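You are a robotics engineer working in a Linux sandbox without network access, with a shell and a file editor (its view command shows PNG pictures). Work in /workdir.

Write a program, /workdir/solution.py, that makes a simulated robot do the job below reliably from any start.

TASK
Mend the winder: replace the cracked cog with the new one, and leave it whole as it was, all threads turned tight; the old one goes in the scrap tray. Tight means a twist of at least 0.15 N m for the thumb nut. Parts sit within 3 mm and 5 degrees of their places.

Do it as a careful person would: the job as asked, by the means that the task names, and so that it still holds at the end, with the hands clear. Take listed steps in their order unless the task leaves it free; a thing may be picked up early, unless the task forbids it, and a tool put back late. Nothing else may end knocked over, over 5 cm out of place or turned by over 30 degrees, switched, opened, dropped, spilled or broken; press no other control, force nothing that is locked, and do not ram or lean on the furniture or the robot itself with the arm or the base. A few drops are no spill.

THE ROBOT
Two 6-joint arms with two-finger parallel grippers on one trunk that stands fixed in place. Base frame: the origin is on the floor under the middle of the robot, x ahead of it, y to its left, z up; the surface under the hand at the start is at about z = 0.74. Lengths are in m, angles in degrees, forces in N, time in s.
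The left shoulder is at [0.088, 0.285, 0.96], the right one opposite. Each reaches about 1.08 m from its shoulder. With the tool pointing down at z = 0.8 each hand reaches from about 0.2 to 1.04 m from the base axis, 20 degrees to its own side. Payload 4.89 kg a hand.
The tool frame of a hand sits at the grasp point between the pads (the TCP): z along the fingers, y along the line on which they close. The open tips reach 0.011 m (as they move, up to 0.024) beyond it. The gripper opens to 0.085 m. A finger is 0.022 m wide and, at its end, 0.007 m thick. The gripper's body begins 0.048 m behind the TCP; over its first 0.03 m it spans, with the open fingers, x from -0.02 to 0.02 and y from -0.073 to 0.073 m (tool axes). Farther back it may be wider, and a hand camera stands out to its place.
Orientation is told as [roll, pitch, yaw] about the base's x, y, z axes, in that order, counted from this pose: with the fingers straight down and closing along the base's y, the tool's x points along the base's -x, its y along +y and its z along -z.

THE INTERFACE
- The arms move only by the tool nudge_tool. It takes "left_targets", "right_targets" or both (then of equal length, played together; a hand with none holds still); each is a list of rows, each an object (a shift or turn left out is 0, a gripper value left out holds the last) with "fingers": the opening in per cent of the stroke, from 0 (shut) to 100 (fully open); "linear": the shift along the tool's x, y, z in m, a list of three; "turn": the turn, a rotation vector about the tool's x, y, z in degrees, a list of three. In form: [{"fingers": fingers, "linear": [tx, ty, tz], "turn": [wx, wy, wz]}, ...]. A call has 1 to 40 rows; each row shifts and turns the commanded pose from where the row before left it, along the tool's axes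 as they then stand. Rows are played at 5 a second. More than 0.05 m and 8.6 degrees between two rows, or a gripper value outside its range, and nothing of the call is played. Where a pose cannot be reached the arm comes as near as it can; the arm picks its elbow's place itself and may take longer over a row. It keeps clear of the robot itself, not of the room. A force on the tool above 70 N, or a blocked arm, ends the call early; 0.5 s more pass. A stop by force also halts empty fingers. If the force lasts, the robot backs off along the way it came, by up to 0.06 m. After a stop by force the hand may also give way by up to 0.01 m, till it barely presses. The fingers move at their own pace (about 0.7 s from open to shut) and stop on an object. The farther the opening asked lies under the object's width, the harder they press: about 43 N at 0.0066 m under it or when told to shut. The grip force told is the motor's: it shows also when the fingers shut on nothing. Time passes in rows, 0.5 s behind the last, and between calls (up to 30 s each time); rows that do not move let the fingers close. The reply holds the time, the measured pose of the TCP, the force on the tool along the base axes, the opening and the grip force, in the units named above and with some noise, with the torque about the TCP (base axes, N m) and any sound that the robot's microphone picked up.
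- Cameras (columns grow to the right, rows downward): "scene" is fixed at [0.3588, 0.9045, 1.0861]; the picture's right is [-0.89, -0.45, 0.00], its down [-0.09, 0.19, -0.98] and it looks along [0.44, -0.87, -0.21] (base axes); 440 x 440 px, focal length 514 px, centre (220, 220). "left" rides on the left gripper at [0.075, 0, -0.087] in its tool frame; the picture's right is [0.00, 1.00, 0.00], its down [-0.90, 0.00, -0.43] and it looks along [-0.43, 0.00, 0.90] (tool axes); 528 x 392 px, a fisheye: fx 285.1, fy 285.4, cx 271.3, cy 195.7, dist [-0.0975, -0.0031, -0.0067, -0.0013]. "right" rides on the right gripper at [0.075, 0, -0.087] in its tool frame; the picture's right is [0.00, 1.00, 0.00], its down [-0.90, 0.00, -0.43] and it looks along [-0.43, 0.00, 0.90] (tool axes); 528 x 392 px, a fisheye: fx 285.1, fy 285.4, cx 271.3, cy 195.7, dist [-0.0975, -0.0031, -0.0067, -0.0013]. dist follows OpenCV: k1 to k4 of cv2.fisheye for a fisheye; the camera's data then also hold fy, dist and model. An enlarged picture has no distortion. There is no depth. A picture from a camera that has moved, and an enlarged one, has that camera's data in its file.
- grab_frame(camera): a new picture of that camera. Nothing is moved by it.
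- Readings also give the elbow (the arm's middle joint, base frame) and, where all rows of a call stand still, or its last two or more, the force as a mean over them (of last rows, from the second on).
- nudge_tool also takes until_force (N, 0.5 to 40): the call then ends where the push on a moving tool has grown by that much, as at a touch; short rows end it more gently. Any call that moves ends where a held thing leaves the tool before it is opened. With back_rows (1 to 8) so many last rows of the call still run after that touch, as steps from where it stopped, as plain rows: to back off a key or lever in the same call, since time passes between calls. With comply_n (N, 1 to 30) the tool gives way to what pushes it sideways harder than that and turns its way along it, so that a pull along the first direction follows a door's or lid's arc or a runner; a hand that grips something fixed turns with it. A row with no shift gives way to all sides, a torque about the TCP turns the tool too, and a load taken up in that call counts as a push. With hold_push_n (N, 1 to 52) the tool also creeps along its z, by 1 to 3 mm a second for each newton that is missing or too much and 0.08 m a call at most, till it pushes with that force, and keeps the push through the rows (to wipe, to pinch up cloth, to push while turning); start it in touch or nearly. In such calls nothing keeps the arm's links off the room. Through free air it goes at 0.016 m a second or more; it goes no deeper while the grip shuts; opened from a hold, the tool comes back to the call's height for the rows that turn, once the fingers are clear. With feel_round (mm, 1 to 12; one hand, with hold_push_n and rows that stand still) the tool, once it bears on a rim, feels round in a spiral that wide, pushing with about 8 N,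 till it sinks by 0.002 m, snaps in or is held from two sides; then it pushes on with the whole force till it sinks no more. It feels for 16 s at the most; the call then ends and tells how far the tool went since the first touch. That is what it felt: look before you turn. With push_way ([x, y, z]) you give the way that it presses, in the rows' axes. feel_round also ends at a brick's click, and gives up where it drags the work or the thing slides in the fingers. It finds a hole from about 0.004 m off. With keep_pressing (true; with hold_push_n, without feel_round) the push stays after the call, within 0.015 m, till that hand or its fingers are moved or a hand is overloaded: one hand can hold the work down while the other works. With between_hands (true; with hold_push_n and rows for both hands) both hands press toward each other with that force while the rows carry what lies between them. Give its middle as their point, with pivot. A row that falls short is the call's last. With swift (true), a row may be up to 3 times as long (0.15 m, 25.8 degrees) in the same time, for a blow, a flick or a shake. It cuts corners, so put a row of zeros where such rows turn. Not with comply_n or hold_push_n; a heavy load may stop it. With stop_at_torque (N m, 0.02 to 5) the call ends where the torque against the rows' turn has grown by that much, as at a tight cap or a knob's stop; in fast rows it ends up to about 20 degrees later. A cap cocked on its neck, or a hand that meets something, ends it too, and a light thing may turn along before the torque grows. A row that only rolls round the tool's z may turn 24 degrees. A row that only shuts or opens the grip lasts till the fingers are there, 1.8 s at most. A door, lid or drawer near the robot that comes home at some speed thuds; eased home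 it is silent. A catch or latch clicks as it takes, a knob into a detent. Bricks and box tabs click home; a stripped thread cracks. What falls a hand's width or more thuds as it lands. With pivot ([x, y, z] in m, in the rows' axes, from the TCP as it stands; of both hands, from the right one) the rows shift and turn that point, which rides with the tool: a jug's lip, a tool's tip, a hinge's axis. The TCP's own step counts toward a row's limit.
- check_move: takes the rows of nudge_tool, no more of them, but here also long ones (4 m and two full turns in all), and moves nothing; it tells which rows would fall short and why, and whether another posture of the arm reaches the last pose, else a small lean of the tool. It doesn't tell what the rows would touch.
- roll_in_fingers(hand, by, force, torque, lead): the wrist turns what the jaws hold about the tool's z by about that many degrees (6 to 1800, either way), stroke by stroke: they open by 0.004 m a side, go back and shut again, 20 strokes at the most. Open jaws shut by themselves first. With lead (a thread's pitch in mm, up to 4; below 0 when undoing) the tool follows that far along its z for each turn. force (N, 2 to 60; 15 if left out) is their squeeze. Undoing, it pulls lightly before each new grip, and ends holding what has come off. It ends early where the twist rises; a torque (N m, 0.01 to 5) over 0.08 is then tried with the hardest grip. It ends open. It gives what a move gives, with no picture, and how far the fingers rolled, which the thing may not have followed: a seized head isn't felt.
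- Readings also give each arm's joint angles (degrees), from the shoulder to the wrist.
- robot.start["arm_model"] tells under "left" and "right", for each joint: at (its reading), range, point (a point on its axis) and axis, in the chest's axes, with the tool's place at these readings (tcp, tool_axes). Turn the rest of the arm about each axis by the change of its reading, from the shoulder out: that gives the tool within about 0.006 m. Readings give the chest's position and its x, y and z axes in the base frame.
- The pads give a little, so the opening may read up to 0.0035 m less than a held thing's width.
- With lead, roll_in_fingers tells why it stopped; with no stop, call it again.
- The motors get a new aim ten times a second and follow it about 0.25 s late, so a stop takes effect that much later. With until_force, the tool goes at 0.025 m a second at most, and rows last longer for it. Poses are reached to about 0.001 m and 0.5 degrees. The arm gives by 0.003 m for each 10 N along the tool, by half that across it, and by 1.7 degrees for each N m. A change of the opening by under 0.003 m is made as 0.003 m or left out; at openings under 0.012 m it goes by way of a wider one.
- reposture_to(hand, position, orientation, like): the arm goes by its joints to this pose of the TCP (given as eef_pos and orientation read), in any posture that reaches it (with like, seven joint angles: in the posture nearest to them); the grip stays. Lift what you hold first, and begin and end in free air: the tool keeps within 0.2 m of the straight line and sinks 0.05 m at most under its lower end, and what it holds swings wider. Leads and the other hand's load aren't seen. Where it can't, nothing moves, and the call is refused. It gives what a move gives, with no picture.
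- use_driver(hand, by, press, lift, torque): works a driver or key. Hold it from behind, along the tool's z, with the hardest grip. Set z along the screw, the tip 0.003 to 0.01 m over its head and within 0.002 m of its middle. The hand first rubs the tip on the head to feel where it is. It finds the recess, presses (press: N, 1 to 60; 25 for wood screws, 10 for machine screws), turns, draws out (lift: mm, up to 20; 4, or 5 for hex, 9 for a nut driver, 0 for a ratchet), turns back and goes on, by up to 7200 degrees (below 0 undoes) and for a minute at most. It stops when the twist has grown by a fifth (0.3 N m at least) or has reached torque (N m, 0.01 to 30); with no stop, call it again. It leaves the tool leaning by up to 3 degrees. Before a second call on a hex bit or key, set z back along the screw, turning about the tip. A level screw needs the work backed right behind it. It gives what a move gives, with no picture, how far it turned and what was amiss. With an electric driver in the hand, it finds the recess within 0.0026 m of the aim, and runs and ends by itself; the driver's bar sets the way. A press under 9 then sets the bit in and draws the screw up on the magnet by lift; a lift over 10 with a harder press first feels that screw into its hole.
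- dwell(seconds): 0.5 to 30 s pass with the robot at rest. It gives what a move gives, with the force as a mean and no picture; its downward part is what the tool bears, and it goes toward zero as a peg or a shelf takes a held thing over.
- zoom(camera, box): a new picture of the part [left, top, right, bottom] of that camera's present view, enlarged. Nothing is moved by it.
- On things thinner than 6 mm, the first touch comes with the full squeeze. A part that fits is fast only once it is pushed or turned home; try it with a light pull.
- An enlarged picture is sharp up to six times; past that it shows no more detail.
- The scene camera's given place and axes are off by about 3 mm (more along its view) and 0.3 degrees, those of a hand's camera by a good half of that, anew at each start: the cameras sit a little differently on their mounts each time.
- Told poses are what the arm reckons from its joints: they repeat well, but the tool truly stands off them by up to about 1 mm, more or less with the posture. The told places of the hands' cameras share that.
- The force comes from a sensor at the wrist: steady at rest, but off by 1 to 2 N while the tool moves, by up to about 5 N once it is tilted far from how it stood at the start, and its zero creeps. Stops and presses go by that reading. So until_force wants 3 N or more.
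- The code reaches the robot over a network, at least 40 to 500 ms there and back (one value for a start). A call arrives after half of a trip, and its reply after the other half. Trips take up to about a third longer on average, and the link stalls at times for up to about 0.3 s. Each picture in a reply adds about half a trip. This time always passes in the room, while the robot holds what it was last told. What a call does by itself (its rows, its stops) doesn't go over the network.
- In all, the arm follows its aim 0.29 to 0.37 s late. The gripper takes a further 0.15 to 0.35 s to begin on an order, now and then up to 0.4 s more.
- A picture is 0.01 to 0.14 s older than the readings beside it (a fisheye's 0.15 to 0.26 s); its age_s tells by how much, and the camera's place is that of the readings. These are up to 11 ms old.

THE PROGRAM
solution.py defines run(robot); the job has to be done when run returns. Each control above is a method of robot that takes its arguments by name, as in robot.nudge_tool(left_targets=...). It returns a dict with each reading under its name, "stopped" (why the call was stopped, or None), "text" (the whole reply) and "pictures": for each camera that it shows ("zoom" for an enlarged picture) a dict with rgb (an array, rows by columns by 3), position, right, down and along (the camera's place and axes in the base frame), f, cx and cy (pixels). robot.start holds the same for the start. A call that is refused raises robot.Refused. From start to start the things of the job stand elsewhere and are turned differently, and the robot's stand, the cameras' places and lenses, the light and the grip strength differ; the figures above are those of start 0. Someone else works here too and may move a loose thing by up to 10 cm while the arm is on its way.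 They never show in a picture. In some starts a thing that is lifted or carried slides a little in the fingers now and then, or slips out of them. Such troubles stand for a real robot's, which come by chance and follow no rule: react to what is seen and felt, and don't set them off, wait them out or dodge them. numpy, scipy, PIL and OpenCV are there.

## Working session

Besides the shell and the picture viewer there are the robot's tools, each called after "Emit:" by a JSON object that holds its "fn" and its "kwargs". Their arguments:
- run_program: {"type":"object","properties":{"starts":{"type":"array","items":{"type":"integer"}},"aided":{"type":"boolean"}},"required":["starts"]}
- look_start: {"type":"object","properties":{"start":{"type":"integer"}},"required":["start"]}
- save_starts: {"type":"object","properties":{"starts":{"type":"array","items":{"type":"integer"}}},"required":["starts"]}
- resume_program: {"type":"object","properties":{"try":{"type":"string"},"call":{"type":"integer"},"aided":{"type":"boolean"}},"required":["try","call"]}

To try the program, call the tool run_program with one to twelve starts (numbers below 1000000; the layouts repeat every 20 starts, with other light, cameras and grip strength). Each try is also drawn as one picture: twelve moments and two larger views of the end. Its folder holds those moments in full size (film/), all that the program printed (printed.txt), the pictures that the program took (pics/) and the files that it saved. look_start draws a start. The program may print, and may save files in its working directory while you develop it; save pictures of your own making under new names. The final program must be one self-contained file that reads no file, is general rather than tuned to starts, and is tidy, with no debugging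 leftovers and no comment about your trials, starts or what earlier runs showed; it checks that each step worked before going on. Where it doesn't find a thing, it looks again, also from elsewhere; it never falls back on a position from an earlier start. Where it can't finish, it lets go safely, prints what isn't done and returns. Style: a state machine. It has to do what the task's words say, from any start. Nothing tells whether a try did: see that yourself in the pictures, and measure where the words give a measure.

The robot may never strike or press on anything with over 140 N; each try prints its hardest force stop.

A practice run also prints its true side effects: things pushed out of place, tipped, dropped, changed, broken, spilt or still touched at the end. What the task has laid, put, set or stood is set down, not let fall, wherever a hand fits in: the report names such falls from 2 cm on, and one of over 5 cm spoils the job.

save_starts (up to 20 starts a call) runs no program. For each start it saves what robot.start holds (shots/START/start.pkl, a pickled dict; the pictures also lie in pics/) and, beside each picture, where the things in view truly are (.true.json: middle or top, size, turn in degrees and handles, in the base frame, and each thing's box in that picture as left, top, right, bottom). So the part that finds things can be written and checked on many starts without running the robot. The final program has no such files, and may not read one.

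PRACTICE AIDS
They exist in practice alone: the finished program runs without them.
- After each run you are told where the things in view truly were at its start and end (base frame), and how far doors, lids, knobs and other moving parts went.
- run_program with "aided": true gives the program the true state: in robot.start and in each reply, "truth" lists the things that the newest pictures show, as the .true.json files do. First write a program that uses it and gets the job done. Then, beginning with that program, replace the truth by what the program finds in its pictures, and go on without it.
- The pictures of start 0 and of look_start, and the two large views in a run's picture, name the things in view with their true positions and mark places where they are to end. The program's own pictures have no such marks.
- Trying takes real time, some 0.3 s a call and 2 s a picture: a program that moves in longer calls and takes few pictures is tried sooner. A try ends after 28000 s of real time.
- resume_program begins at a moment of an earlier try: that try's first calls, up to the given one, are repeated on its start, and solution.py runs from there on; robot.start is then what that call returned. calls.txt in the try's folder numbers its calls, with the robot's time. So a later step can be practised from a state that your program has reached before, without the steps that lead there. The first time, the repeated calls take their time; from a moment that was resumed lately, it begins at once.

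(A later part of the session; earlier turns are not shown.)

View /workdir/out/all_scene0.png

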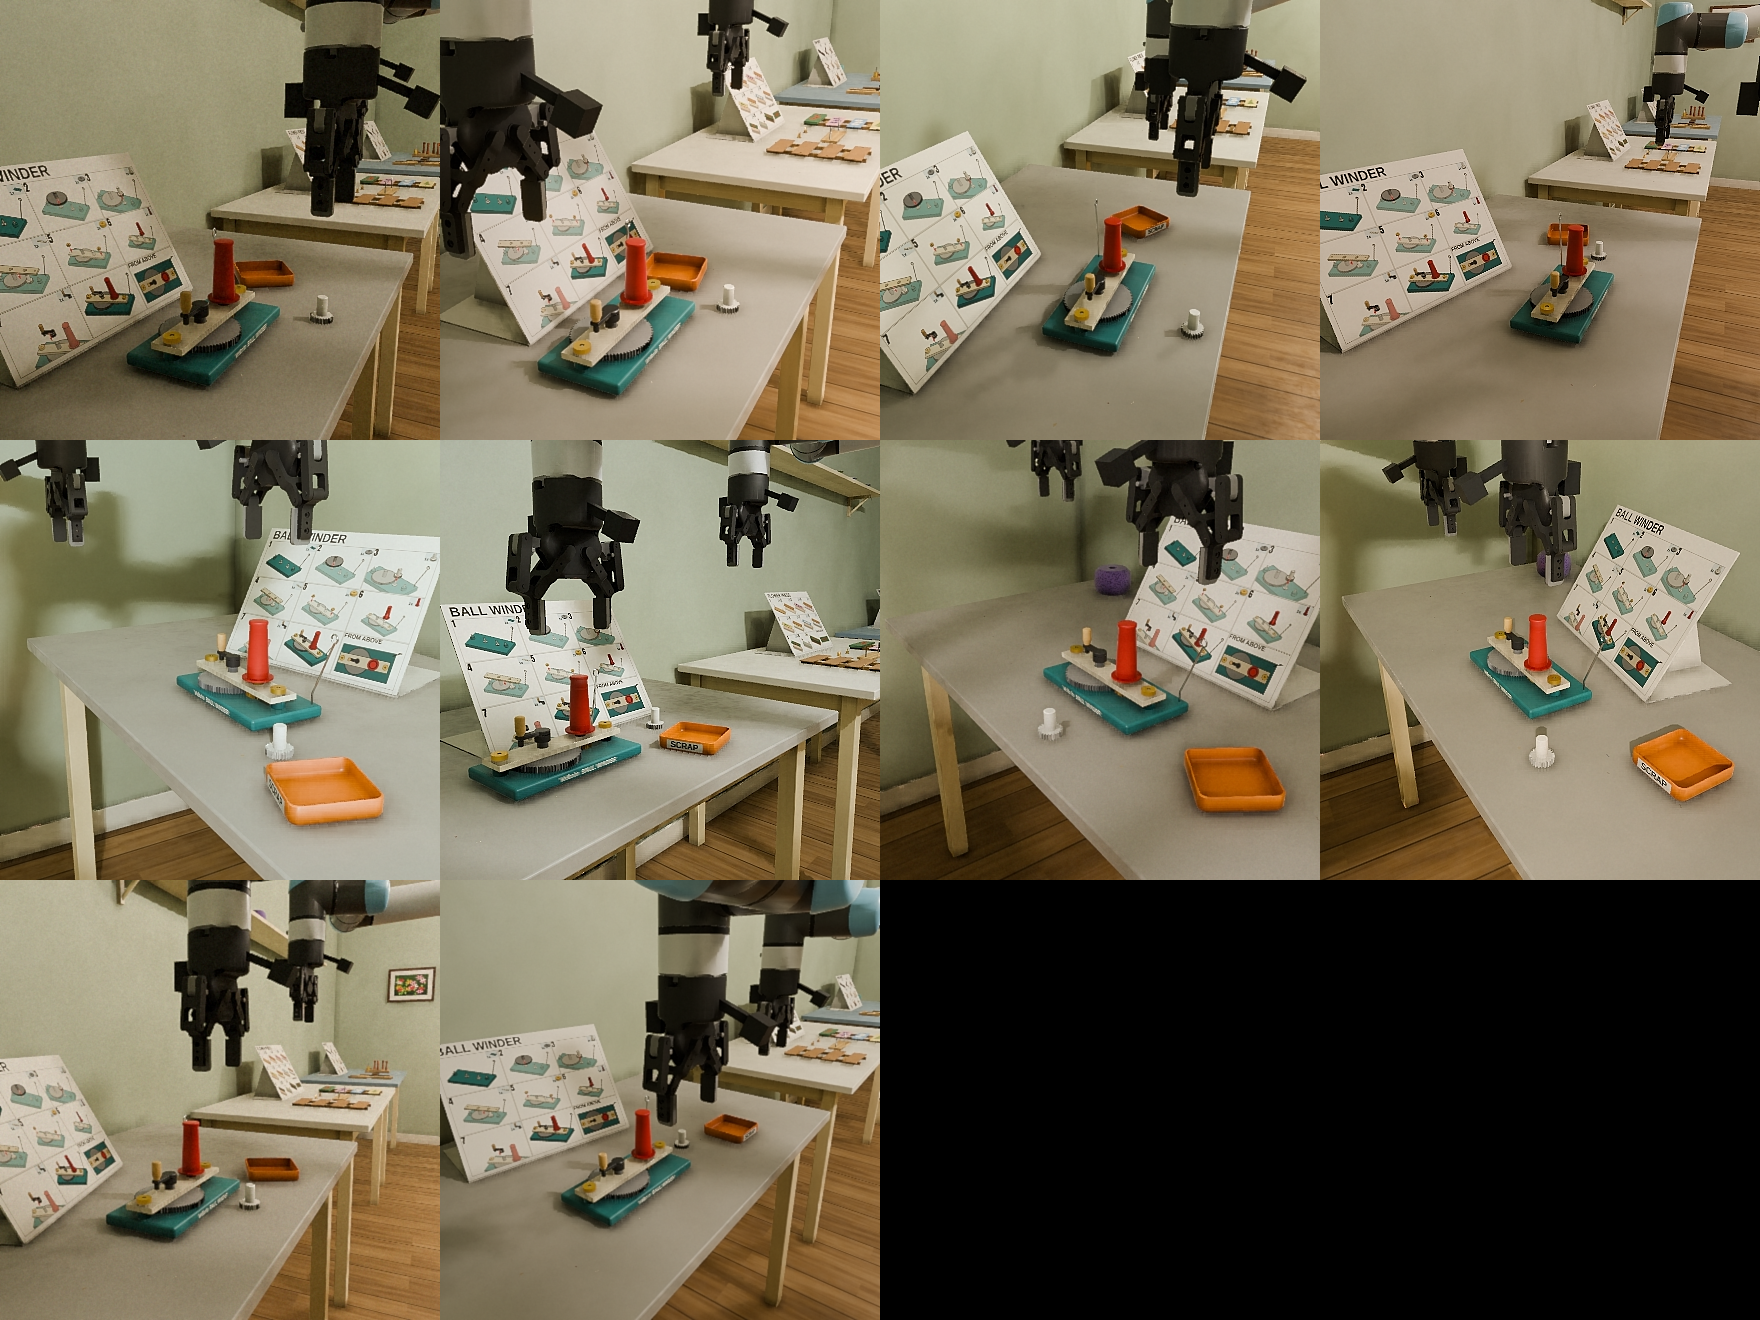

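View /workdir/out/all_right0.png

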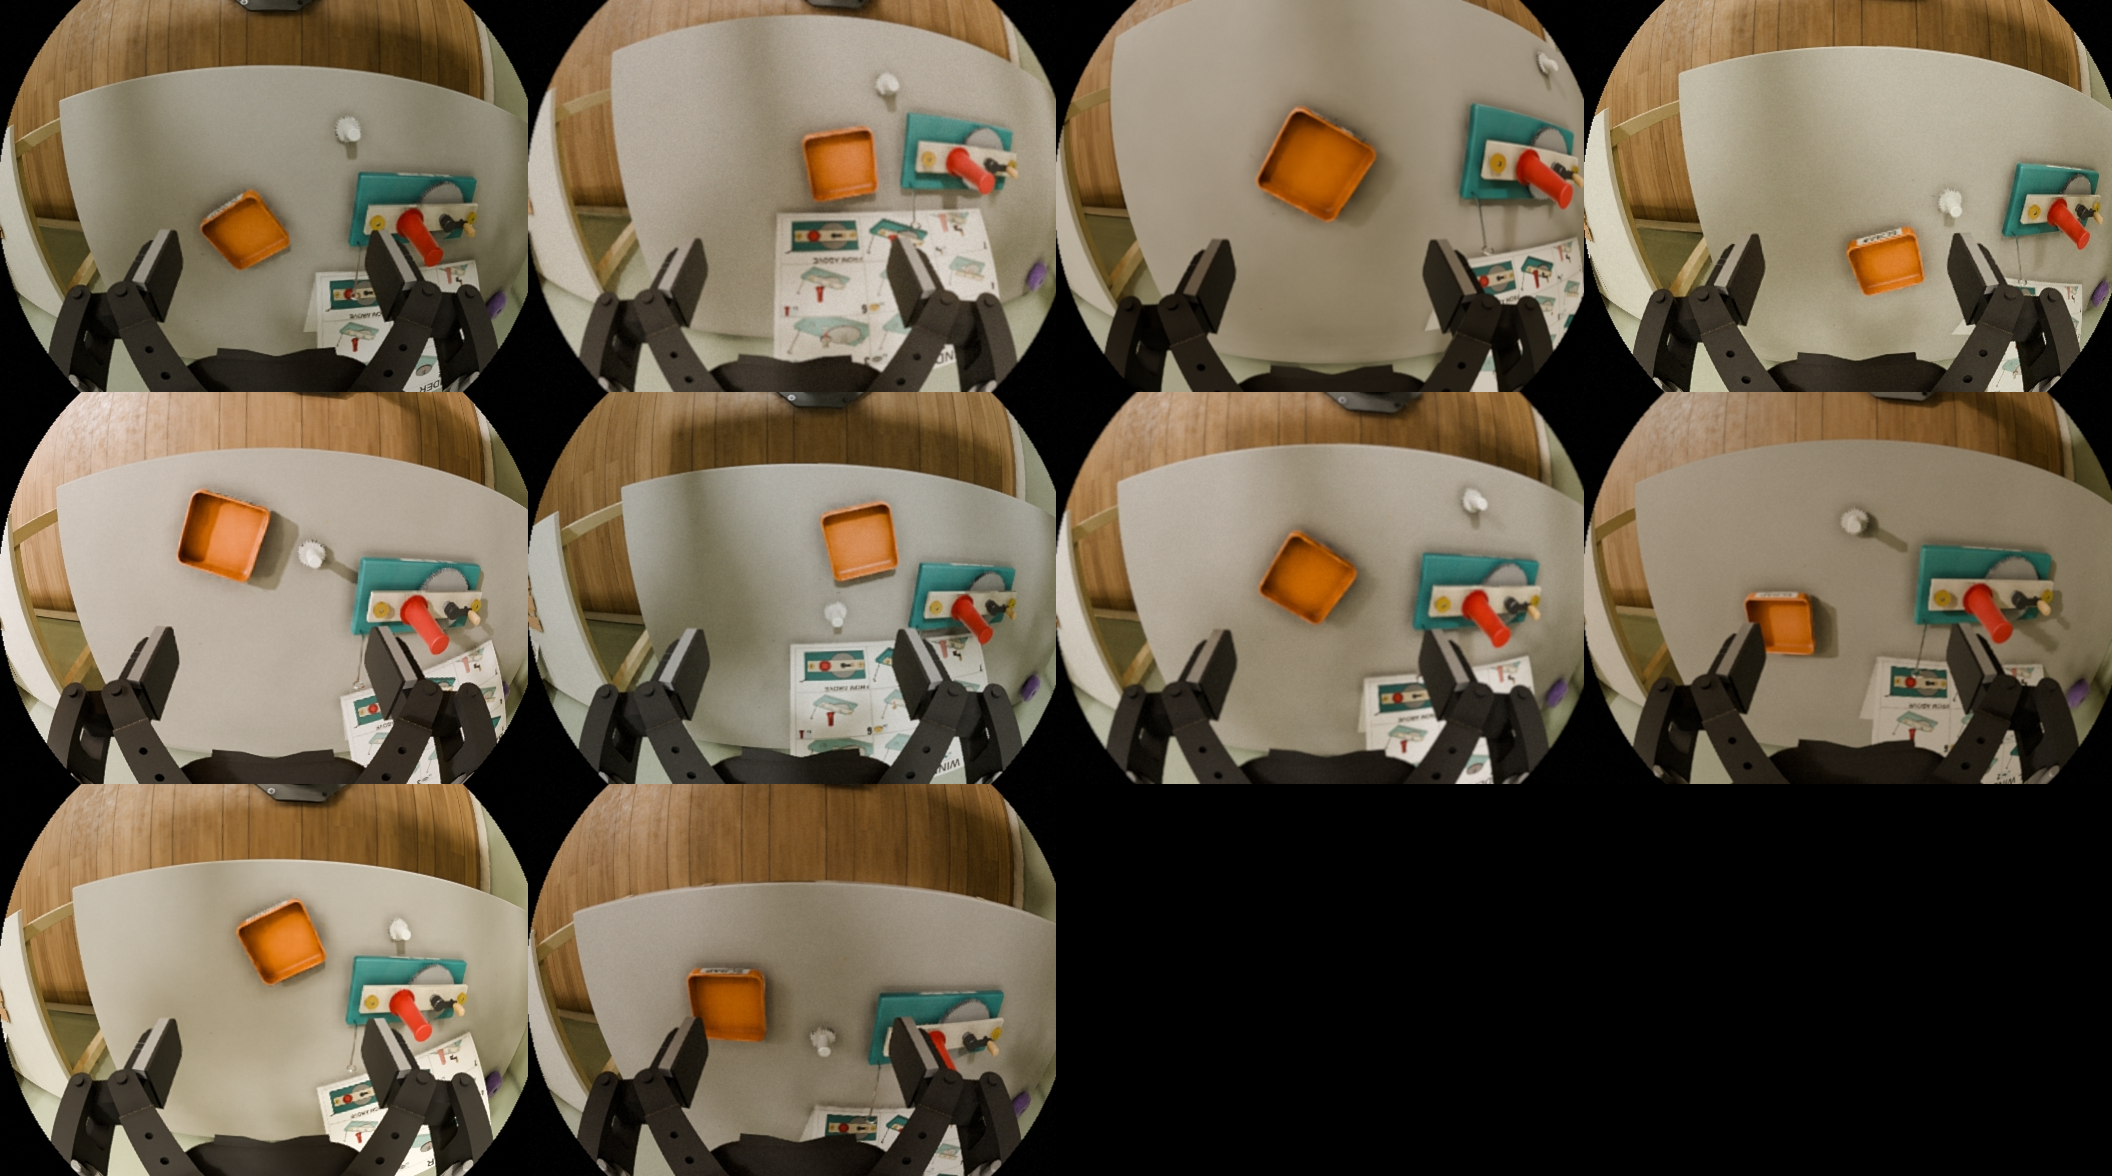

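```bash
cd /workdir; cat > dev/lib0.py <<'E'
import numpy as np, cv2, json, pickle
from scipy.spatial.transform import Rotation as Rot
R0=np.diag([-1.,1,-1])
def ori2R(o): return Rot.from_euler('xyz',o,degrees=True).as_matrix()@R0
def yawR(y): return ori2R([0,0,y])
class Arm:
    def __init__(s,robot,side):
        s.r=robot; s.side=side; s.last=robot.start
        s.p=np.array(robot.start[side+'_eef_pos']); s.R=ori2R(robot.start[side+'_orientation'])
    def rows(s,p,R,step=0.04,astep=8.0,fingers=None):
        p=np.array(p,float)
        rv=Rot.from_matrix(s.R.T@R).as_rotvec(degrees=True)
        n=int(max(1,np.ceil(np.linalg.norm(p-s.p)/step-1e-9),np.ceil(np.linalg.norm(rv)/astep-1e-9)))
        rows=[];Rc=s.R.copy();d=(p-s.p)/n
        for i in range(n):
            row={'linear':(Rc.T@d).tolist(),'turn':(rv/n).tolist()}
            if fingers is not None: row['fingers']=fingers
            rows.append(row); Rc=Rc@Rot.from_rotvec(rv/n,degrees=True).as_matrix()
        s.p=p;s.R=R
        return rows
    def go(s,p,R=None,step=0.04,fingers=None,astep=8.0,**k):
        rows=s.rows(p,s.R if R is None else R,step,astep,fingers)
        for i in range(0,len(rows),40):
            r=s.play(rows[i:i+40],**k)
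            if r['stopped']: break
        return r
    def play(s,rows,**k):
        r=s.r.nudge_tool(**{s.side+'_targets':rows},**k); s.last=r
        if r['stopped']: s.sync()
        return r
    def sync(s,r=None):
        r=r or s.last
        s.p=np.array(r[s.side+'_eef_pos']); s.R=ori2R(r[s.side+'_orientation'])
    def show(s,tag='',r=None):
        r=r or s.last; k=s.side
        print(tag,'t',r['t'],'pos',r[k+'_eef_pos'],r[k+'_orientation'],'F',r[k+'_force'],'M',r[k+'_moment'],'w',r[k+'_grip_width'],r[k+'_grip_force'],'stop',r['stopped'])
    def grip(s,f,n=1):
        return s.play([{'fingers':f}]*n)
def save(name,pic):
    cv2.imwrite(name+'.png',pic['rgb'][:,:,::-1])
    json.dump({k:(v.tolist() if hasattr(v,'tolist') else v) for k,v in pic.items() if k!='rgb'},open(name+'.json','w'))
def project(pic,P):
    P=np.atleast_2d(P)-pic['position']
    x,y,z=P@pic['right'],P@pic['down'],P@pic['along']
    if pic.get('model')=='fisheye':
        r=np.hypot(x,y)+1e-12; th=np.arctan2(r,z); k=pic['dist']
        td=th*(1+k[0]*th**2+k[1]*th**4+k[2]*th**6+k[3]*th**8)
        return np.stack([pic['cx']+pic['f']*td*x/r,pic['cy']+pic['fy']*td*y/r],-1)
    return np.stack([pic['cx']+pic['f']*x/z,pic['cy']+pic.get('fy',pic['f'])*y/z],-1)
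def truth(r,name):
    return [t for t in r['truth'] if t['name']==name]
E
cat > dev/e1.py <<'E'
def run(robot):
    print(robot.start['truth'])
    L=Arm(robot,'left'); Rr=Arm(robot,'right')
    c=np.array(truth(robot.start,'gear cover')[0]['centre'])
    r=robot.zoom(camera='scene',box=[0,150,220,370]); save('z_scene_leaf',r['pictures']['zoom'])
    print(r['text']); print({k:v for k,v in r['pictures']['zoom'].items() if k!='rgb'})
    Rr.go([0.55,-0.25,1.05])
    # leaflet
    r=L.go([0.72,0.2,1.0],ori2R([0,-35,0])); print(r['text']); print(r.keys(), r['pictures'].keys())
    r=robot.grab_frame(camera='left'); save('leaf',r['pictures']['left'])
    for i,b in enumerate([[100,60,280,240],[250,60,430,240],[100,150,280,330],[250,150,430,330]]):
        r=robot.zoom(camera='left',box=b); save(f'leaf{i}',r['pictures']['zoom'])
        print({k:v for k,v in r['pictures']['zoom'].items() if k!='rgb'},r['pictures']['zoom']['rgb'].shape)
    L.go([0.62,0.26,0.95],ori2R([0,0,0]))
    r=robot.grab_frame(camera='left'); save('top',r['pictures']['left'])
E
cat dev/lib0.py dev/e1.py > solution.py
```

```text
(no output)
```

Emit:
{"fn": "run_program", "kwargs": {"starts": [0], "aided": true}}

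```text
start 0: the program ran to its end; ended at 9 s after 10 calls; force stops 0; side effects: none; picture: runs/002_start0/film.png
truly, at the start (base frame, m): large gear middle [0.7, 0.29, 0.785], turned -90.0 degrees; cog middle [0.569, 0.102, 0.761], turned -102.0 degrees; gear cover middle [0.7, 0.26, 0.78], turned -90.0 degrees; yarn core middle [0.7, 0.212, 0.841], turned -90.0 degrees; thumb nut middle [0.7, 0.367, 0.79], turned -90.0 degrees; thumb nut middle [0.7, 0.154, 0.79], turned -90.0 degrees; crank middle [0.7, 0.307, 0.819], turned -90.0 degrees; cracked cog middle [0.7, 0.212, 0.785], turned -90.0 degrees; scrap top [0.738, -0.049, 0.744], turned -56.0 degrees; winder base middle [0.703, 0.243, 0.811], turned -90.0 degrees; scrap tray middle [0.738, -0.049, 0.752], turned -56.0 degrees
truly, at the end (base frame, m): large gear middle [0.7, 0.29, 0.785], turned -90.0 degrees; cog middle [0.569, 0.102, 0.761], turned -102.0 degrees; gear cover middle [0.7, 0.26, 0.78], turned -90.0 degrees; yarn core middle [0.7, 0.212, 0.841], turned -90.0 degrees; thumb nut middle [0.7, 0.367, 0.79], turned -90.0 degrees; thumb nut middle [0.7, 0.154, 0.79], turned -90.0 degrees; crank middle [0.7, 0.307, 0.819], turned -90.0 degrees; cracked cog middle [0.7, 0.212, 0.785], turned -90.0 degrees; scrap top [0.738, -0.049, 0.744], turned -56.0 degrees; winder base middle [0.703, 0.243, 0.811], turned -90.0 degrees; leaflet middle [0.939, 0.281, 0.873], turned -92.0 degrees; scrap tray middle [0.738, -0.049, 0.752], turned -56.0 degrees
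foot_top_z': [0.74, 0.765]}]
2.00 times; it has an f, cx and cy of its own
{'position': array([0.3588, 0.9045, 1.0861]), 'right': array([-0.8939, -0.4483,  0.    ]), 'down': array([-0.0943,  0.188 , -0.9776]), 'along': array([ 0.4382, -0.8739, -0.2103]), 'f': 1026.9, 'cx': 440.0, 'cy': 140.0, 'age_s': 0.083}
t: 5.1
left_eef_pos: [0.7195, 0.1997, 1.0003]
left_orientation: [0.0, -34.8, 0.2]
left_force: [0.2, 0.2, 2.1]
left_moment: [0.0, 0.21, -0.04]
left_grip_width: 0.0853
left_grip_force: 0.1
left_joint angles: [9.3, 19.5, 0.0, 104.3, 158.2, 95.4, 7.8]
left_elbow: [0.1989, 0.3899, 1.361]
right_eef_pos: [0.5499, -0.25, 1.0502]
right_orientation: [0.0, 0.0, -0.1]
right_force: [-0.7, 0.4, 0.3]
right_moment: [-0.06, -0.09, 0.0]
right_grip_width: 0.0853
right_grip_force: 0.1
right_joint angles: [4.2, 2.7, 0.0, 100.9, 103.7, 90.0, 4.3]
right_elbow: [0.079, -0.412, 1.3849]
left joints allow a turn about the tool's z of: [180.0, -160.0]
chest position: [-0.0, 0.0002, 0.96]
chest axes: [[1.0, -0.0001, 0.0], [0.0001, 1.0, 0.0], [0.0, 0.0, 1.0]]
dict_keys(['stopped', 'text', 't', 'left_eef_pos', 'left_orientation', 'left_force', 'left_moment', 'left_grip_width', 'left_grip_force', 'left_joint angles', 'left_elbow', 'right_eef_pos', 'right_orientation', 'right_force', 'right_moment', 'right_grip_width', 'right_grip_force', 'right_joint angles', 'right_elbow', "left joints allow a turn about the tool's z of", 'chest position', 'chest axes', 'truth', 'pictures']) dict_keys([])
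{'position': array([0.608 , 0.2002, 1.0282]), 'right': array([-0.0032,  1.    ,  0.0012]), 'down': array([4.937e-01, 6.000e-04, 8.696e-01]), 'along': array([ 0.8696,  0.0034, -0.4937]), 'f': 599.5, 'cx': 507.5, 'cy': 408.0, 'age_s': 0.26} (528, 528, 3)
{'position': array([0.608 , 0.2002, 1.0282]), 'right': array([-0.0032,  1.    ,  0.0012]), 'down': array([4.936e-01, 5.000e-04, 8.697e-01]), 'along': array([ 0.8697,  0.0034, -0.4936]), 'f': 631.2, 'cx': 52.4, 'cy': 409.0, 'age_s': 0.237} (528, 528, 3)
{'position': array([0.608 , 0.2002, 1.0282]), 'right': array([-0.0032,  1.    ,  0.0013]), 'down': array([4.937e-01, 5.000e-04, 8.697e-01]), 'along': array([ 0.8697,  0.0034, -0.4937]), 'f': 601.6, 'cx': 507.4, 'cy': 123.8, 'age_s': 0.248} (528, 528, 3)
{'position': array([0.608 , 0.2002, 1.0282]), 'right': array([-0.0032,  1.    ,  0.0013]), 'down': array([4.937e-01, 5.000e-04, 8.697e-01]), 'along': array([ 0.8697,  0.0034, -0.4937]), 'f': 633.2, 'cx': 52.6, 'cy': 122.9, 'age_s': 0.238} (528, 528, 3)
```

```bash
cd /workdir; ls -R runs/002_start0; cat runs/002_start0/calls.txt; cat > dev/mont.py <<'E'
import sys,cv2,numpy as np
out=sys.argv[1]; n=int(sys.argv[2]); sc=float(sys.argv[3]); fs=sys.argv[4:]
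ims=[cv2.imread(f) for f in fs]
h=max(i.shape[0] for i in ims); w=max(i.shape[1] for i in ims)
a=[]
for f,i in zip(fs,ims):
    b=np.zeros((h,w,3),np.uint8); b[:i.shape[0],:i.shape[1]]=i
    b=cv2.resize(b,None,fx=sc,fy=sc,interpolation=cv2.INTER_AREA if sc<1 else cv2.INTER_CUBIC)
    cv2.putText(b,f.split('/')[-1][:-4],(3,12),cv2.FONT_HERSHEY_SIMPLEX,0.45,(0,255,255),1); a.append(b)
while len(a)%n: a.append(np.zeros_like(a[0]))
cv2.imwrite(out,np.vstack([np.hstack(a[i:i+n]) for i in range(0,len(a),n)]))
E
cd runs/002_start0; python3 ../../dev/mont.py ../../out/m.png 2 1.4 $(find . -name 'leaf[0-3].png' | sort)
```

```text
runs/002_start0:
calls.txt
film
film.png
leaf.json
leaf.png
leaf0.json
leaf0.png
leaf1.json
leaf1.png
leaf2.json
leaf2.png
leaf3.json
leaf3.png
pics
printed.txt
solution.py
top.json
top.png
z_scene_leaf.json
z_scene_leaf.png

runs/002_start0/film:
00_0s.png
01_0s.png
02_0s.png
03_5s.png
04_5s.png
05_5s.png
06_5s.png
07_5s.png
08_5s.png
09_9s.png
10_9s.png
11_9s.png

runs/002_start0/pics:
000_left.json
000_left.png
000_right.json
000_right.png
000_scene.json
000_scene.png
001_zoom.json
001_zoom.png
005_left.json
005_left.png
006_zoom.json
006_zoom.png
007_zoom.json
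007_zoom.png
008_zoom.json
008_zoom.png
009_zoom.json
009_zoom.png
011_left.json
011_left.png
1 0.2 s zoom
2 2.6 s nudge_tool
3 5.1 s nudge_tool
4 5.4 s grab_frame
5 5.8 s zoom
6 6.2 s zoom
7 6.6 s zoom
8 7.0 s zoom
9 9.0 s nudge_tool
10 9.2 s grab_frame
```

View /workdir/out/m.png

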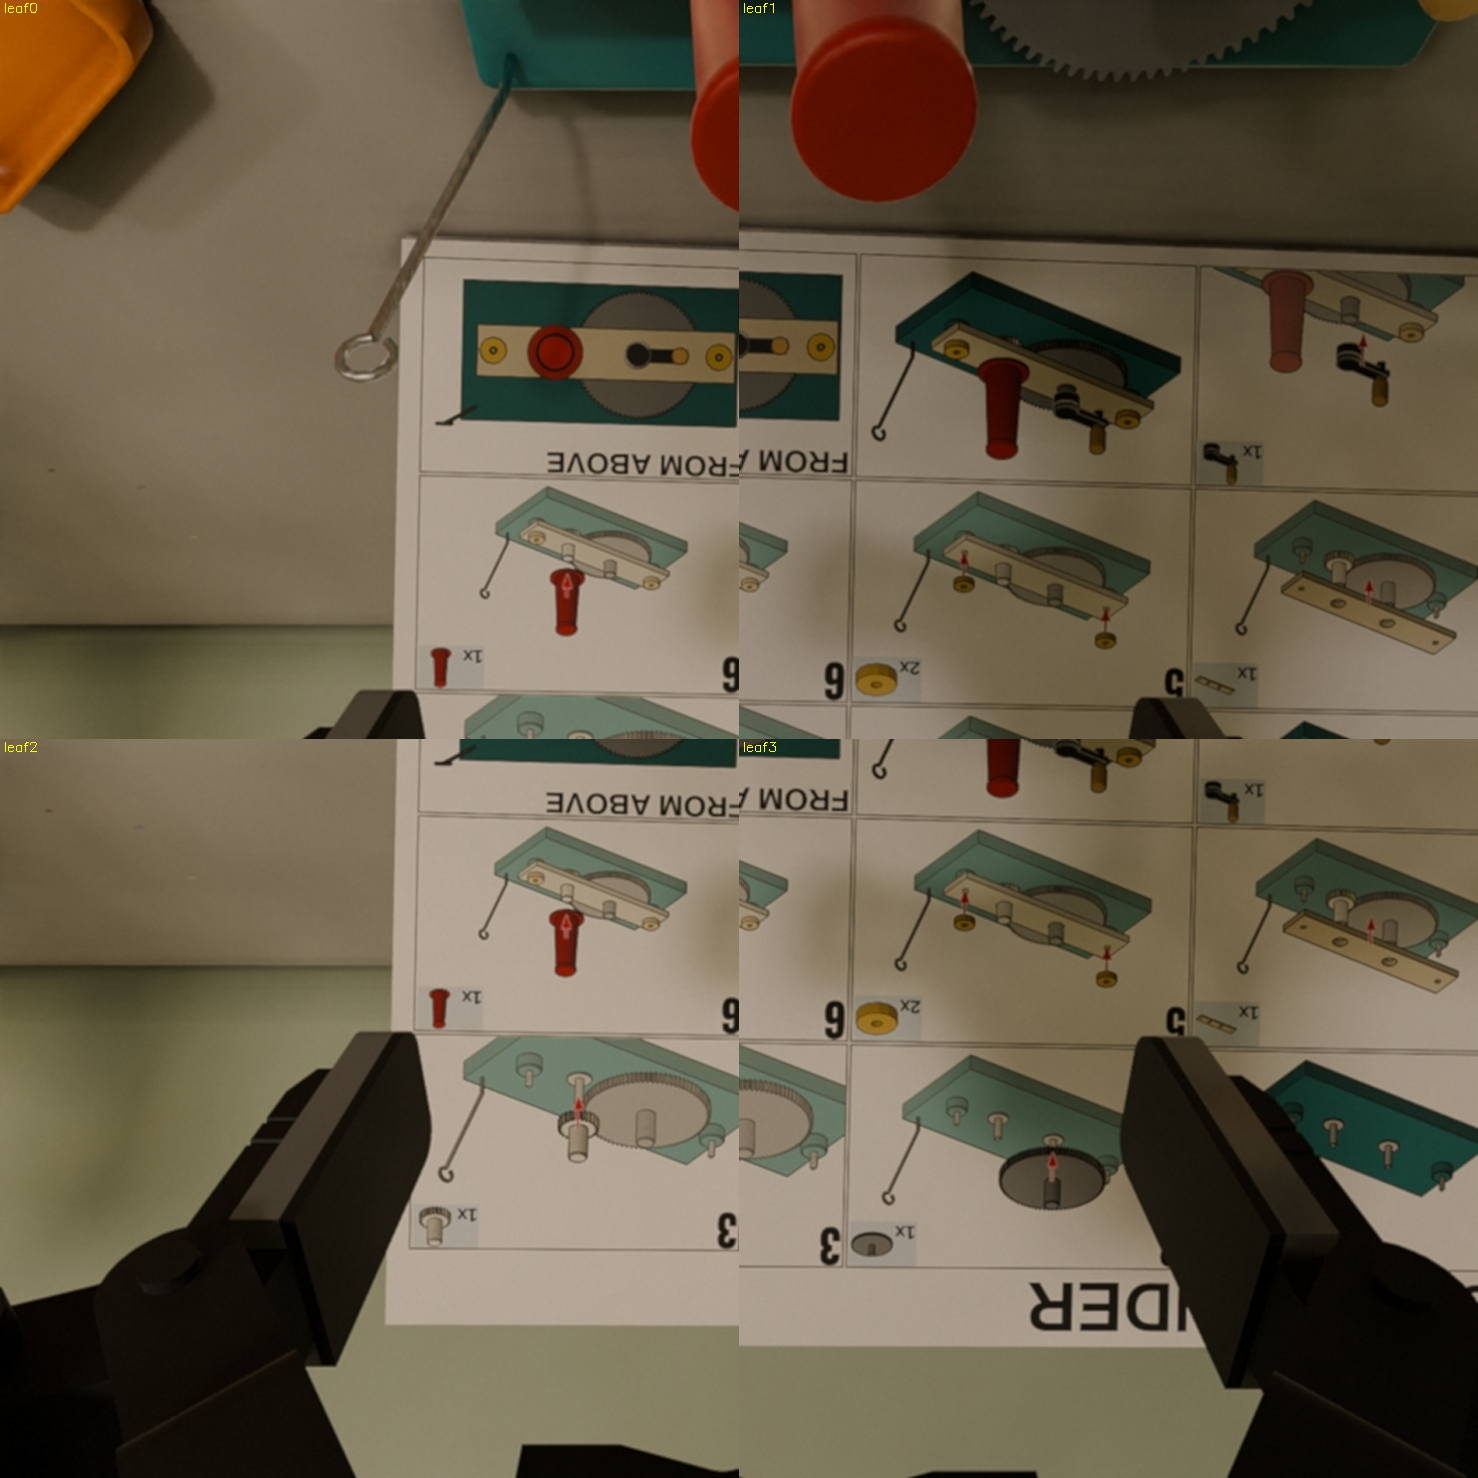

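```bash
cd /workdir; cat >> dev/lib0.py <<'E'
def zoom_at(robot,cam,P,half,name,ref=None):
    ref=ref or robot.grab_frame(camera=cam)['pictures'][cam]
    u,v=project(ref,P)[0]
    H,W=ref['rgb'].shape[:2]
    u=min(max(u,half),W-half); v=min(max(v,half),H-half)
    r=robot.zoom(camera=cam,box=[int(u-half),int(v-half),int(u+half),int(v+half)])
    if name: save(name,r['pictures']['zoom'])
    return r['pictures']['zoom']
def tprint(r,names=None):
    for t in r.get('truth',[]):
        if names is None or t['name'] in names: print('   T',{k:v for k,v in t.items() if k not in('box',)})
E
cat > dev/e2.py <<'E'
def run(robot):
    L=Arm(robot,'left'); Rr=Arm(robot,'right')
    Rr.go([0.55,-0.25,1.05])
    L.go([0.62,0.26,0.92],ori2R([0,-20,0]))
    ref=robot.grab_frame(camera='left')['pictures']['left']; save('a0',ref)
    zoom_at(robot,'left',[0.7,0.31,0.8],60,'a1',ref)
    zoom_at(robot,'left',[0.7,0.2,0.8],60,'a2',ref)
    L.go([0.60,0.26,0.83],ori2R([0,-45,0]))
    ref=robot.grab_frame(camera='left')['pictures']['left']; save('a3',ref)
    zoom_at(robot,'left',[0.7,0.31,0.8],60,'a4',ref)
    zoom_at(robot,'left',[0.7,0.2,0.8],60,'a5',ref)
    L.go([0.58,0.26,0.9],ori2R([0,0,0]))
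    L.go([0.58,0.102,0.86],ori2R([0,0,0]))
    ref=robot.grab_frame(camera='left')['pictures']['left']; save('a6',ref)
    zoom_at(robot,'left',[0.569,0.102,0.76],45,'a7',ref)
    L.go([0.58,0.3,1.0],ori2R([0,0,0]))
    zoom_at(robot,'scene',[0.7,0.29,0.8],45,'a8')
E
cat dev/lib0.py dev/e2.py > solution.py
```

```text
(no output)
```

Emit:
{"fn": "run_program", "kwargs": {"starts": [0], "aided": true}}

```text
start 0: the program ran to its end; ended at 16 s after 16 calls; force stops 0; side effects: none; picture: runs/003_start0/film.png
truly, at the start (base frame, m): large gear middle [0.7, 0.29, 0.785], turned -90.0 degrees; cog middle [0.569, 0.102, 0.761], turned -102.0 degrees; gear cover middle [0.7, 0.26, 0.78], turned -90.0 degrees; yarn core middle [0.7, 0.212, 0.841], turned -90.0 degrees; thumb nut middle [0.7, 0.367, 0.79], turned -90.0 degrees; thumb nut middle [0.7, 0.154, 0.79], turned -90.0 degrees; crank middle [0.7, 0.307, 0.819], turned -90.0 degrees; cracked cog middle [0.7, 0.212, 0.785], turned -90.0 degrees; scrap top [0.738, -0.049, 0.744], turned -56.0 degrees; winder base middle [0.703, 0.243, 0.811], turned -90.0 degrees; scrap tray middle [0.738, -0.049, 0.752], turned -56.0 degrees
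truly, at the end (base frame, m): large gear middle [0.7, 0.29, 0.785], turned -90.0 degrees; cog middle [0.569, 0.102, 0.761], turned -102.0 degrees; gear cover middle [0.7, 0.26, 0.78], turned -90.0 degrees; yarn core middle [0.7, 0.212, 0.841], turned -90.0 degrees; thumb nut middle [0.7, 0.367, 0.79], turned -90.0 degrees; thumb nut middle [0.7, 0.154, 0.79], turned -90.0 degrees; crank middle [0.7, 0.307, 0.819], turned -90.0 degrees; cracked cog middle [0.7, 0.212, 0.785], turned -90.0 degrees; winder base middle [0.703, 0.243, 0.811], turned -90.0 degrees; leaflet middle [0.939, 0.281, 0.873], turned -92.0 degrees; scrap tray middle [0.738, -0.049, 0.752], turned -56.0 degrees
```

```bash
cd /workdir; cat > dev/last.sh <<'E'
ls -d /workdir/runs/* | sort -t/ -k4 -n | tail -${1:-1}
E
cd $(sh dev/last.sh); pwd; python3 ../../dev/mont.py ../../out/m.png 3 1.1 a?.png
```

```text
/workdir/runs/003_start0
```

View /workdir/out/m.png

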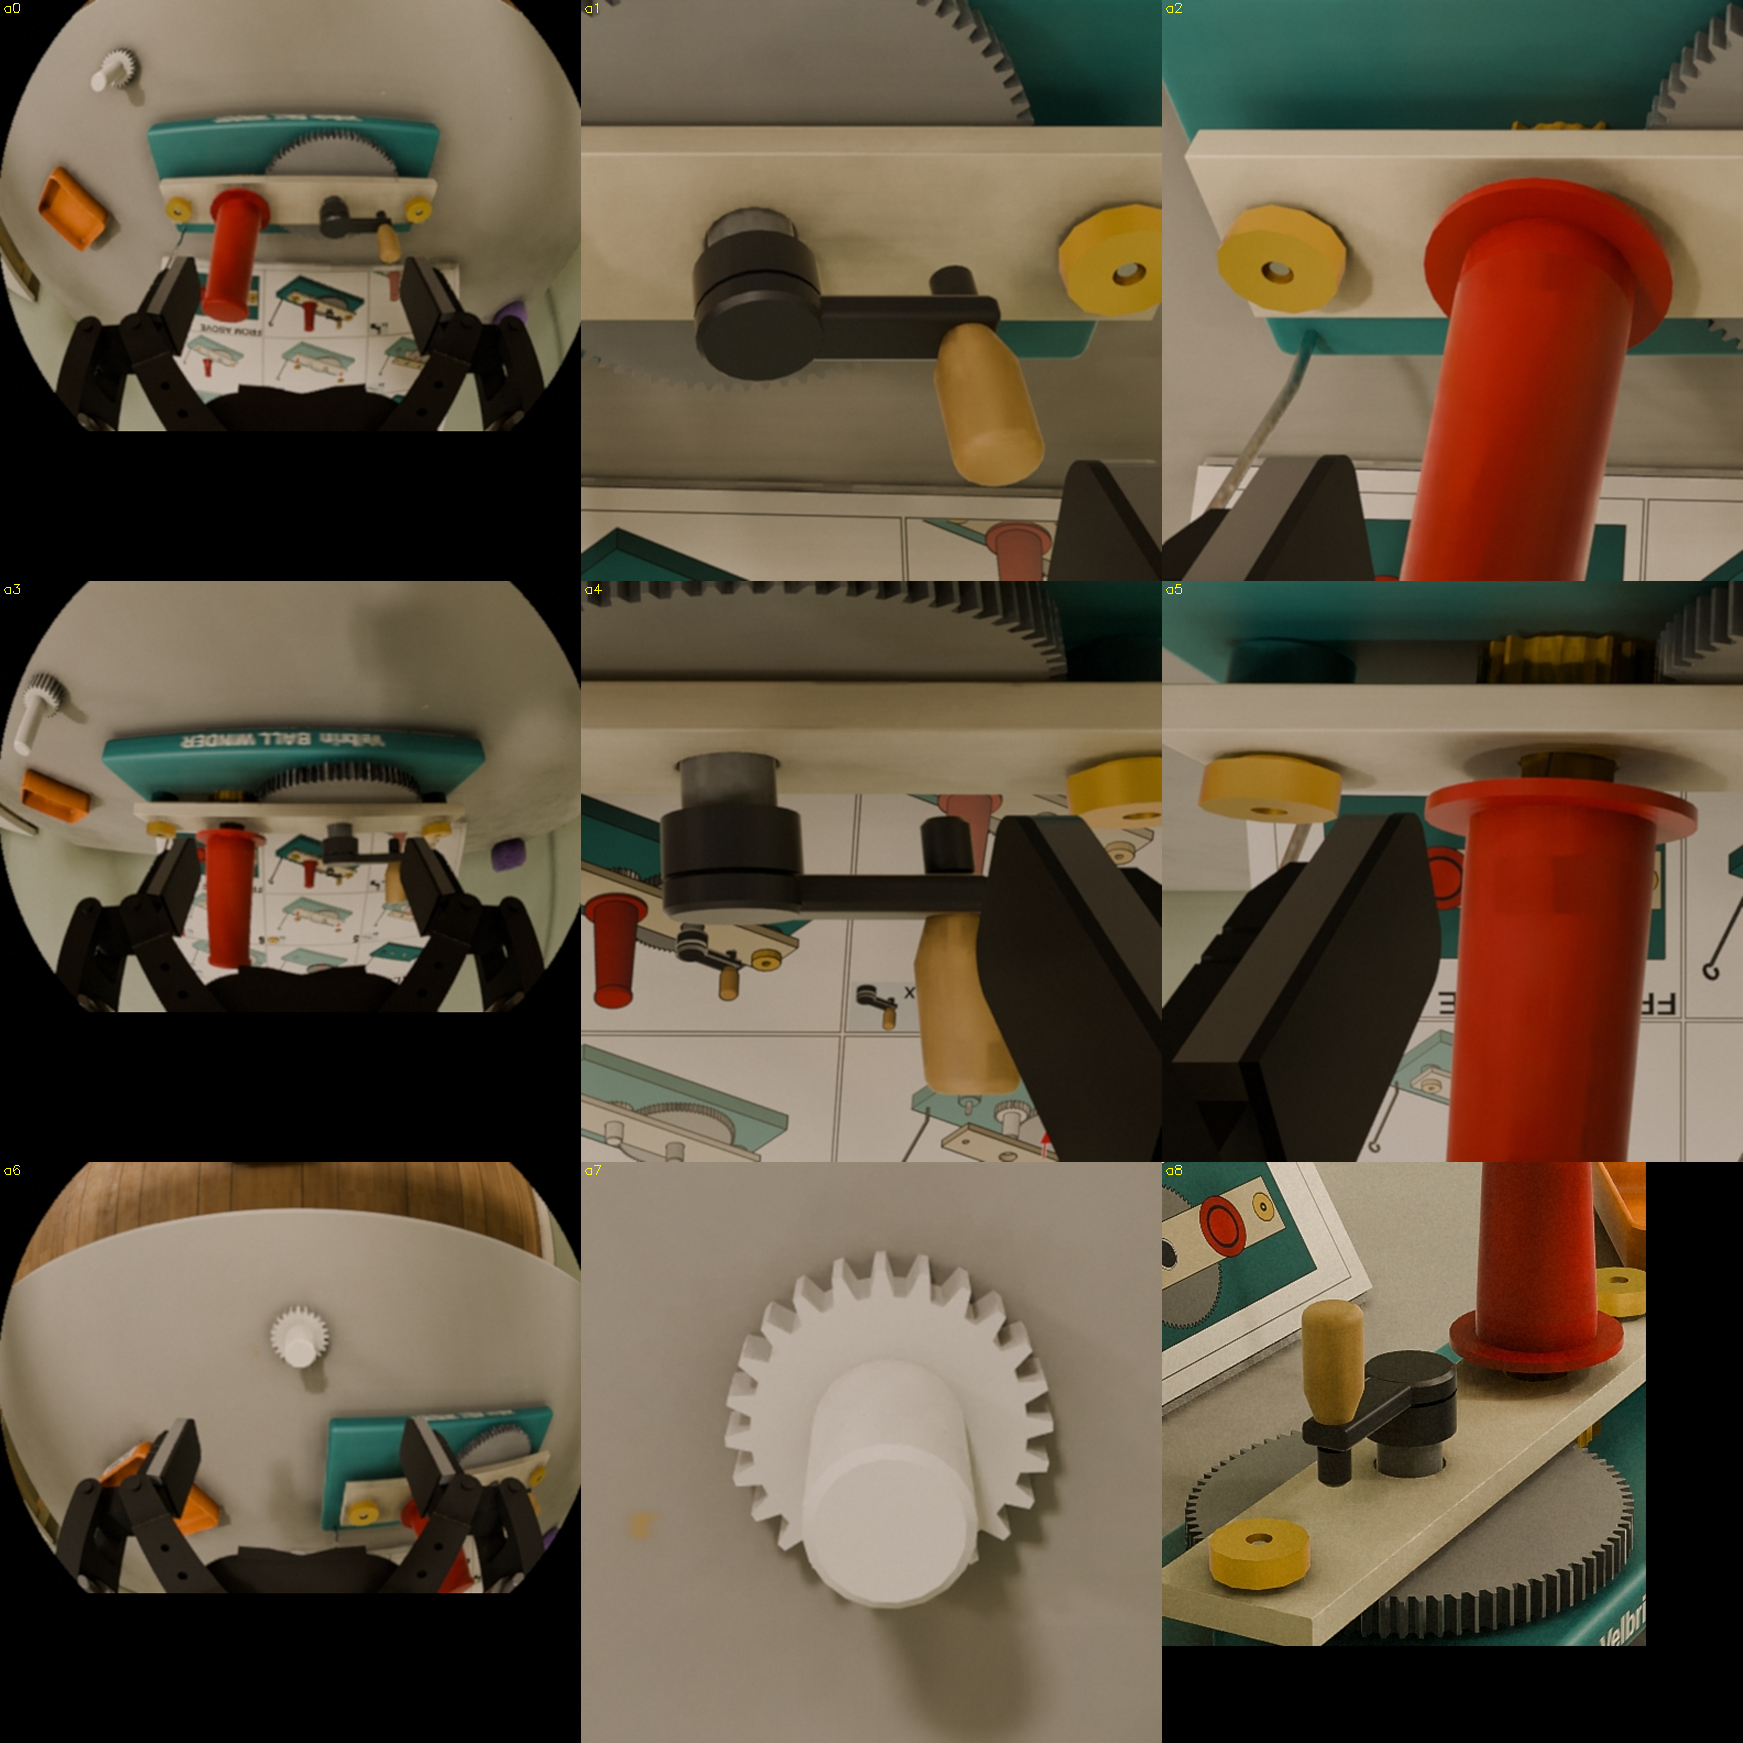

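```bash
cd /workdir; cat > dev/e3.py <<'E'
def run(robot):
    L=Arm(robot,'left'); Rr=Arm(robot,'right')
    Rr.go([0.55,-0.30,1.05])
    def pic(n):
        r=robot.grab_frame(camera='left'); save(n,r['pictures']['left']); return r
    # crank
    L.go([0.7,0.29,0.95],yawR(-90),fingers=60); pic('b0')
    L.go([0.7,0.29,0.822],step=0.02); L.show('at crank')
    L.grip(0); L.show('grip'); pic('b1')
    for i in range(8):
        L.go(L.p+[0,0,0.003]); L.show('pull')
    r=pic('b2'); tprint(r,['crank','large gear','winder base'])
    L.go([0.7,0.29,0.87]); L.go([0.55,0.36,0.87]); L.go([0.55,0.36,0.78])
    r=L.go([0.55,0.36,0.755],step=0.002,until_force=4); L.show('down'); print(r['text'][-300:])
    L.grip(60); L.go(L.p+[0,0,0.08]); r=pic('b3'); tprint(r,['crank'])
    # core
    L.go([0.6,0.3,0.97]); L.go([0.7,0.212,0.97],yawR(0),fingers=80); pic('b4')
    L.go([0.7,0.212,0.875],step=0.02); L.grip(0); L.show('grip core'); pic('b5')
    for i in range(8):
        L.go(L.p+[0,0,0.003]); L.show('pull')
    r=pic('b6'); tprint(r,['yarn core','cracked cog','winder base'])
    L.go([0.7,0.212,0.91]); L.go([0.55,0.2,0.91]); L.go([0.55,0.2,0.83])
    r=L.go([0.55,0.2,0.81],step=0.002,until_force=4); L.show('down'); 
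    L.grip(80); L.go(L.p+[0,0,0.1]); r=pic('b7'); tprint(r,['yarn core'])
    L.go([0.7,0.26,0.92]); r=pic('b8'); tprint(r)
E
cat dev/lib0.py dev/e3.py > solution.py
```

```text
(no output)
```

Emit:
{"fn": "run_program", "kwargs": {"starts": [0], "aided": true}}

```text
start 0: the program ran to its end; ended at 61 s after 46 calls; force stops 0; side effects: none; picture: runs/004_start0/film.png
truly, at the start (base frame, m): large gear middle [0.7, 0.29, 0.785], turned -90.0 degrees; cog middle [0.569, 0.102, 0.761], turned -102.0 degrees; gear cover middle [0.7, 0.26, 0.78], turned -90.0 degrees; yarn core middle [0.7, 0.212, 0.841], turned -90.0 degrees; thumb nut middle [0.7, 0.367, 0.79], turned -90.0 degrees; thumb nut middle [0.7, 0.154, 0.79], turned -90.0 degrees; crank middle [0.7, 0.307, 0.819], turned -90.0 degrees; cracked cog middle [0.7, 0.212, 0.785], turned -90.0 degrees; scrap top [0.738, -0.049, 0.744], turned -56.0 degrees; winder base middle [0.703, 0.243, 0.811], turned -90.0 degrees; scrap tray middle [0.738, -0.049, 0.752], turned -56.0 degrees
truly, at the end (base frame, m): large gear middle [0.7, 0.29, 0.785], turned -90.0 degrees; cog middle [0.569, 0.102, 0.761], turned -102.0 degrees; gear cover middle [0.7, 0.26, 0.78], turned -90.0 degrees; yarn core middle [0.55, 0.201, 0.787], turned -90.0 degrees; thumb nut middle [0.7, 0.367, 0.79], turned -90.0 degrees; thumb nut middle [0.7, 0.154, 0.79], turned -90.0 degrees; crank middle [0.55, 0.377, 0.764], turned -90.0 degrees; cracked cog middle [0.7, 0.212, 0.785], turned -90.0 degrees; scrap top [0.738, -0.049, 0.744], turned -56.0 degrees; winder base middle [0.703, 0.243, 0.811], turned -90.0 degrees; leaflet middle [0.939, 0.281, 0.873], turned -92.0 degrees; scrap tray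 middle [0.738, -0.049, 0.752], turned -56.0 degrees
 'centre': [0.7, 0.213, 0.866], 'size': [0.052, 0.052, 0.095], 'yaw': -90.0, 'tilt': 2, 'foot_top_z': [0.818, 0.914]}
   T {'name': 'cracked cog', 'centre': [0.7, 0.212, 0.785], 'size': [0.035, 0.035, 0.042], 'yaw': -90.0, 'tilt': 0, 'foot_top_z': [0.764, 0.806]}
   T {'name': 'winder base', 'centre': [0.703, 0.243, 0.811], 'size': [0.284, 0.138, 0.142], 'yaw': -90.0, 'tilt': 0, 'foot_top_z': [0.74, 0.882]}
down t 54.8 pos [0.5495, 0.2005, 0.8211] [-0.2, 0.1, -0.1] F [0.2, -0.2, 0.9] M [0.04, 0.01, 0.0] w 0.0335 43.0 stop stopped in row 7 (left hand): the force on the tool changed by as much as was asked; the commanded pose now lies on the row's line, as far along as the tool got
   T {'name': 'yarn core', 'centre': [0.55, 0.201, 0.787], 'size': [0.052, 0.052, 0.095], 'yaw': -90.0, 'tilt': 0, 'foot_top_z': [0.74, 0.835]}
   T {'name': 'large gear', 'centre': [0.7, 0.29, 0.785], 'size': [0.119, 0.119, 0.042], 'yaw': -90.0, 'tilt': 0, 'foot_top_z': [0.764, 0.806]}
   T {'name': 'cog', 'centre': [0.569, 0.102, 0.761], 'size': [0.035, 0.035, 0.042], 'yaw': -102.0, 'tilt': 0, 'foot_top_z': [0.74, 0.782]}
   T {'name': 'gear cover', 'centre': [0.7, 0.26, 0.78], 'size': [0.243, 0.048, 0.009], 'yaw': -90.0, 'tilt': 0, 'foot_top_z': [0.776, 0.785]}
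   T {'name': 'yarn core', 'centre': [0.55, 0.201, 0.787], 'size': [0.052, 0.052, 0.095], 'yaw': -90.0, 'tilt': 0, 'foot_top_z': [0.74, 0.835]}
   T {'name': 'thumb nut', 'centre': [0.7, 0.367, 0.79], 'size': [0.025, 0.025, 0.01], 'yaw': -90.0, 'tilt': 0, 'foot_top_z': [0.785, 0.794]}
   T {'name': 'thumb nut', 'centre': [0.7, 0.154, 0.79], 'size': [0.025, 0.025, 0.01], 'yaw': -90.0, 'tilt': 0, 'foot_top_z': [0.785, 0.794]}
   T {'name': 'crank', 'centre': [0.55, 0.377, 0.764], 'size': [0.061, 0.026, 0.048], 'yaw': -90.0, 'tilt': 0, 'foot_top_z': [0.74, 0.788]}
   T {'name': 'cracked cog', 'centre': [0.7, 0.212, 0.785], 'size': [0.035, 0.035, 0.042], 'yaw': -90.0, 'tilt': 0, 'foot_top_z': [0.764, 0.806]}
   T {'name': 'scrap', 'top': [0.738, -0.049, 0.744], 'size': [0.104, 0.104], 'yaw': -56.0}
   T {'name': 'winder base', 'centre': [0.703, 0.243, 0.811], 'size': [0.284, 0.138, 0.142], 'yaw': -90.0, 'tilt': 0, 'foot_top_z': [0.74, 0.882]}
   T {'name': 'leaflet', 'centre': [0.939, 0.281, 0.873], 'size': [0.42, 0.193, 0.265], 'yaw': -92.0, 'tilt': 0, 'foot_top_z': [0.74, 1.005]}
   T {'name': 'scrap tray', 'centre': [0.738, -0.049, 0.752], 'size': [0.11, 0.11, 0.025], 'yaw': -56.0, 'tilt': 0, 'foot_top_z': [0.74, 0.765]}
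```

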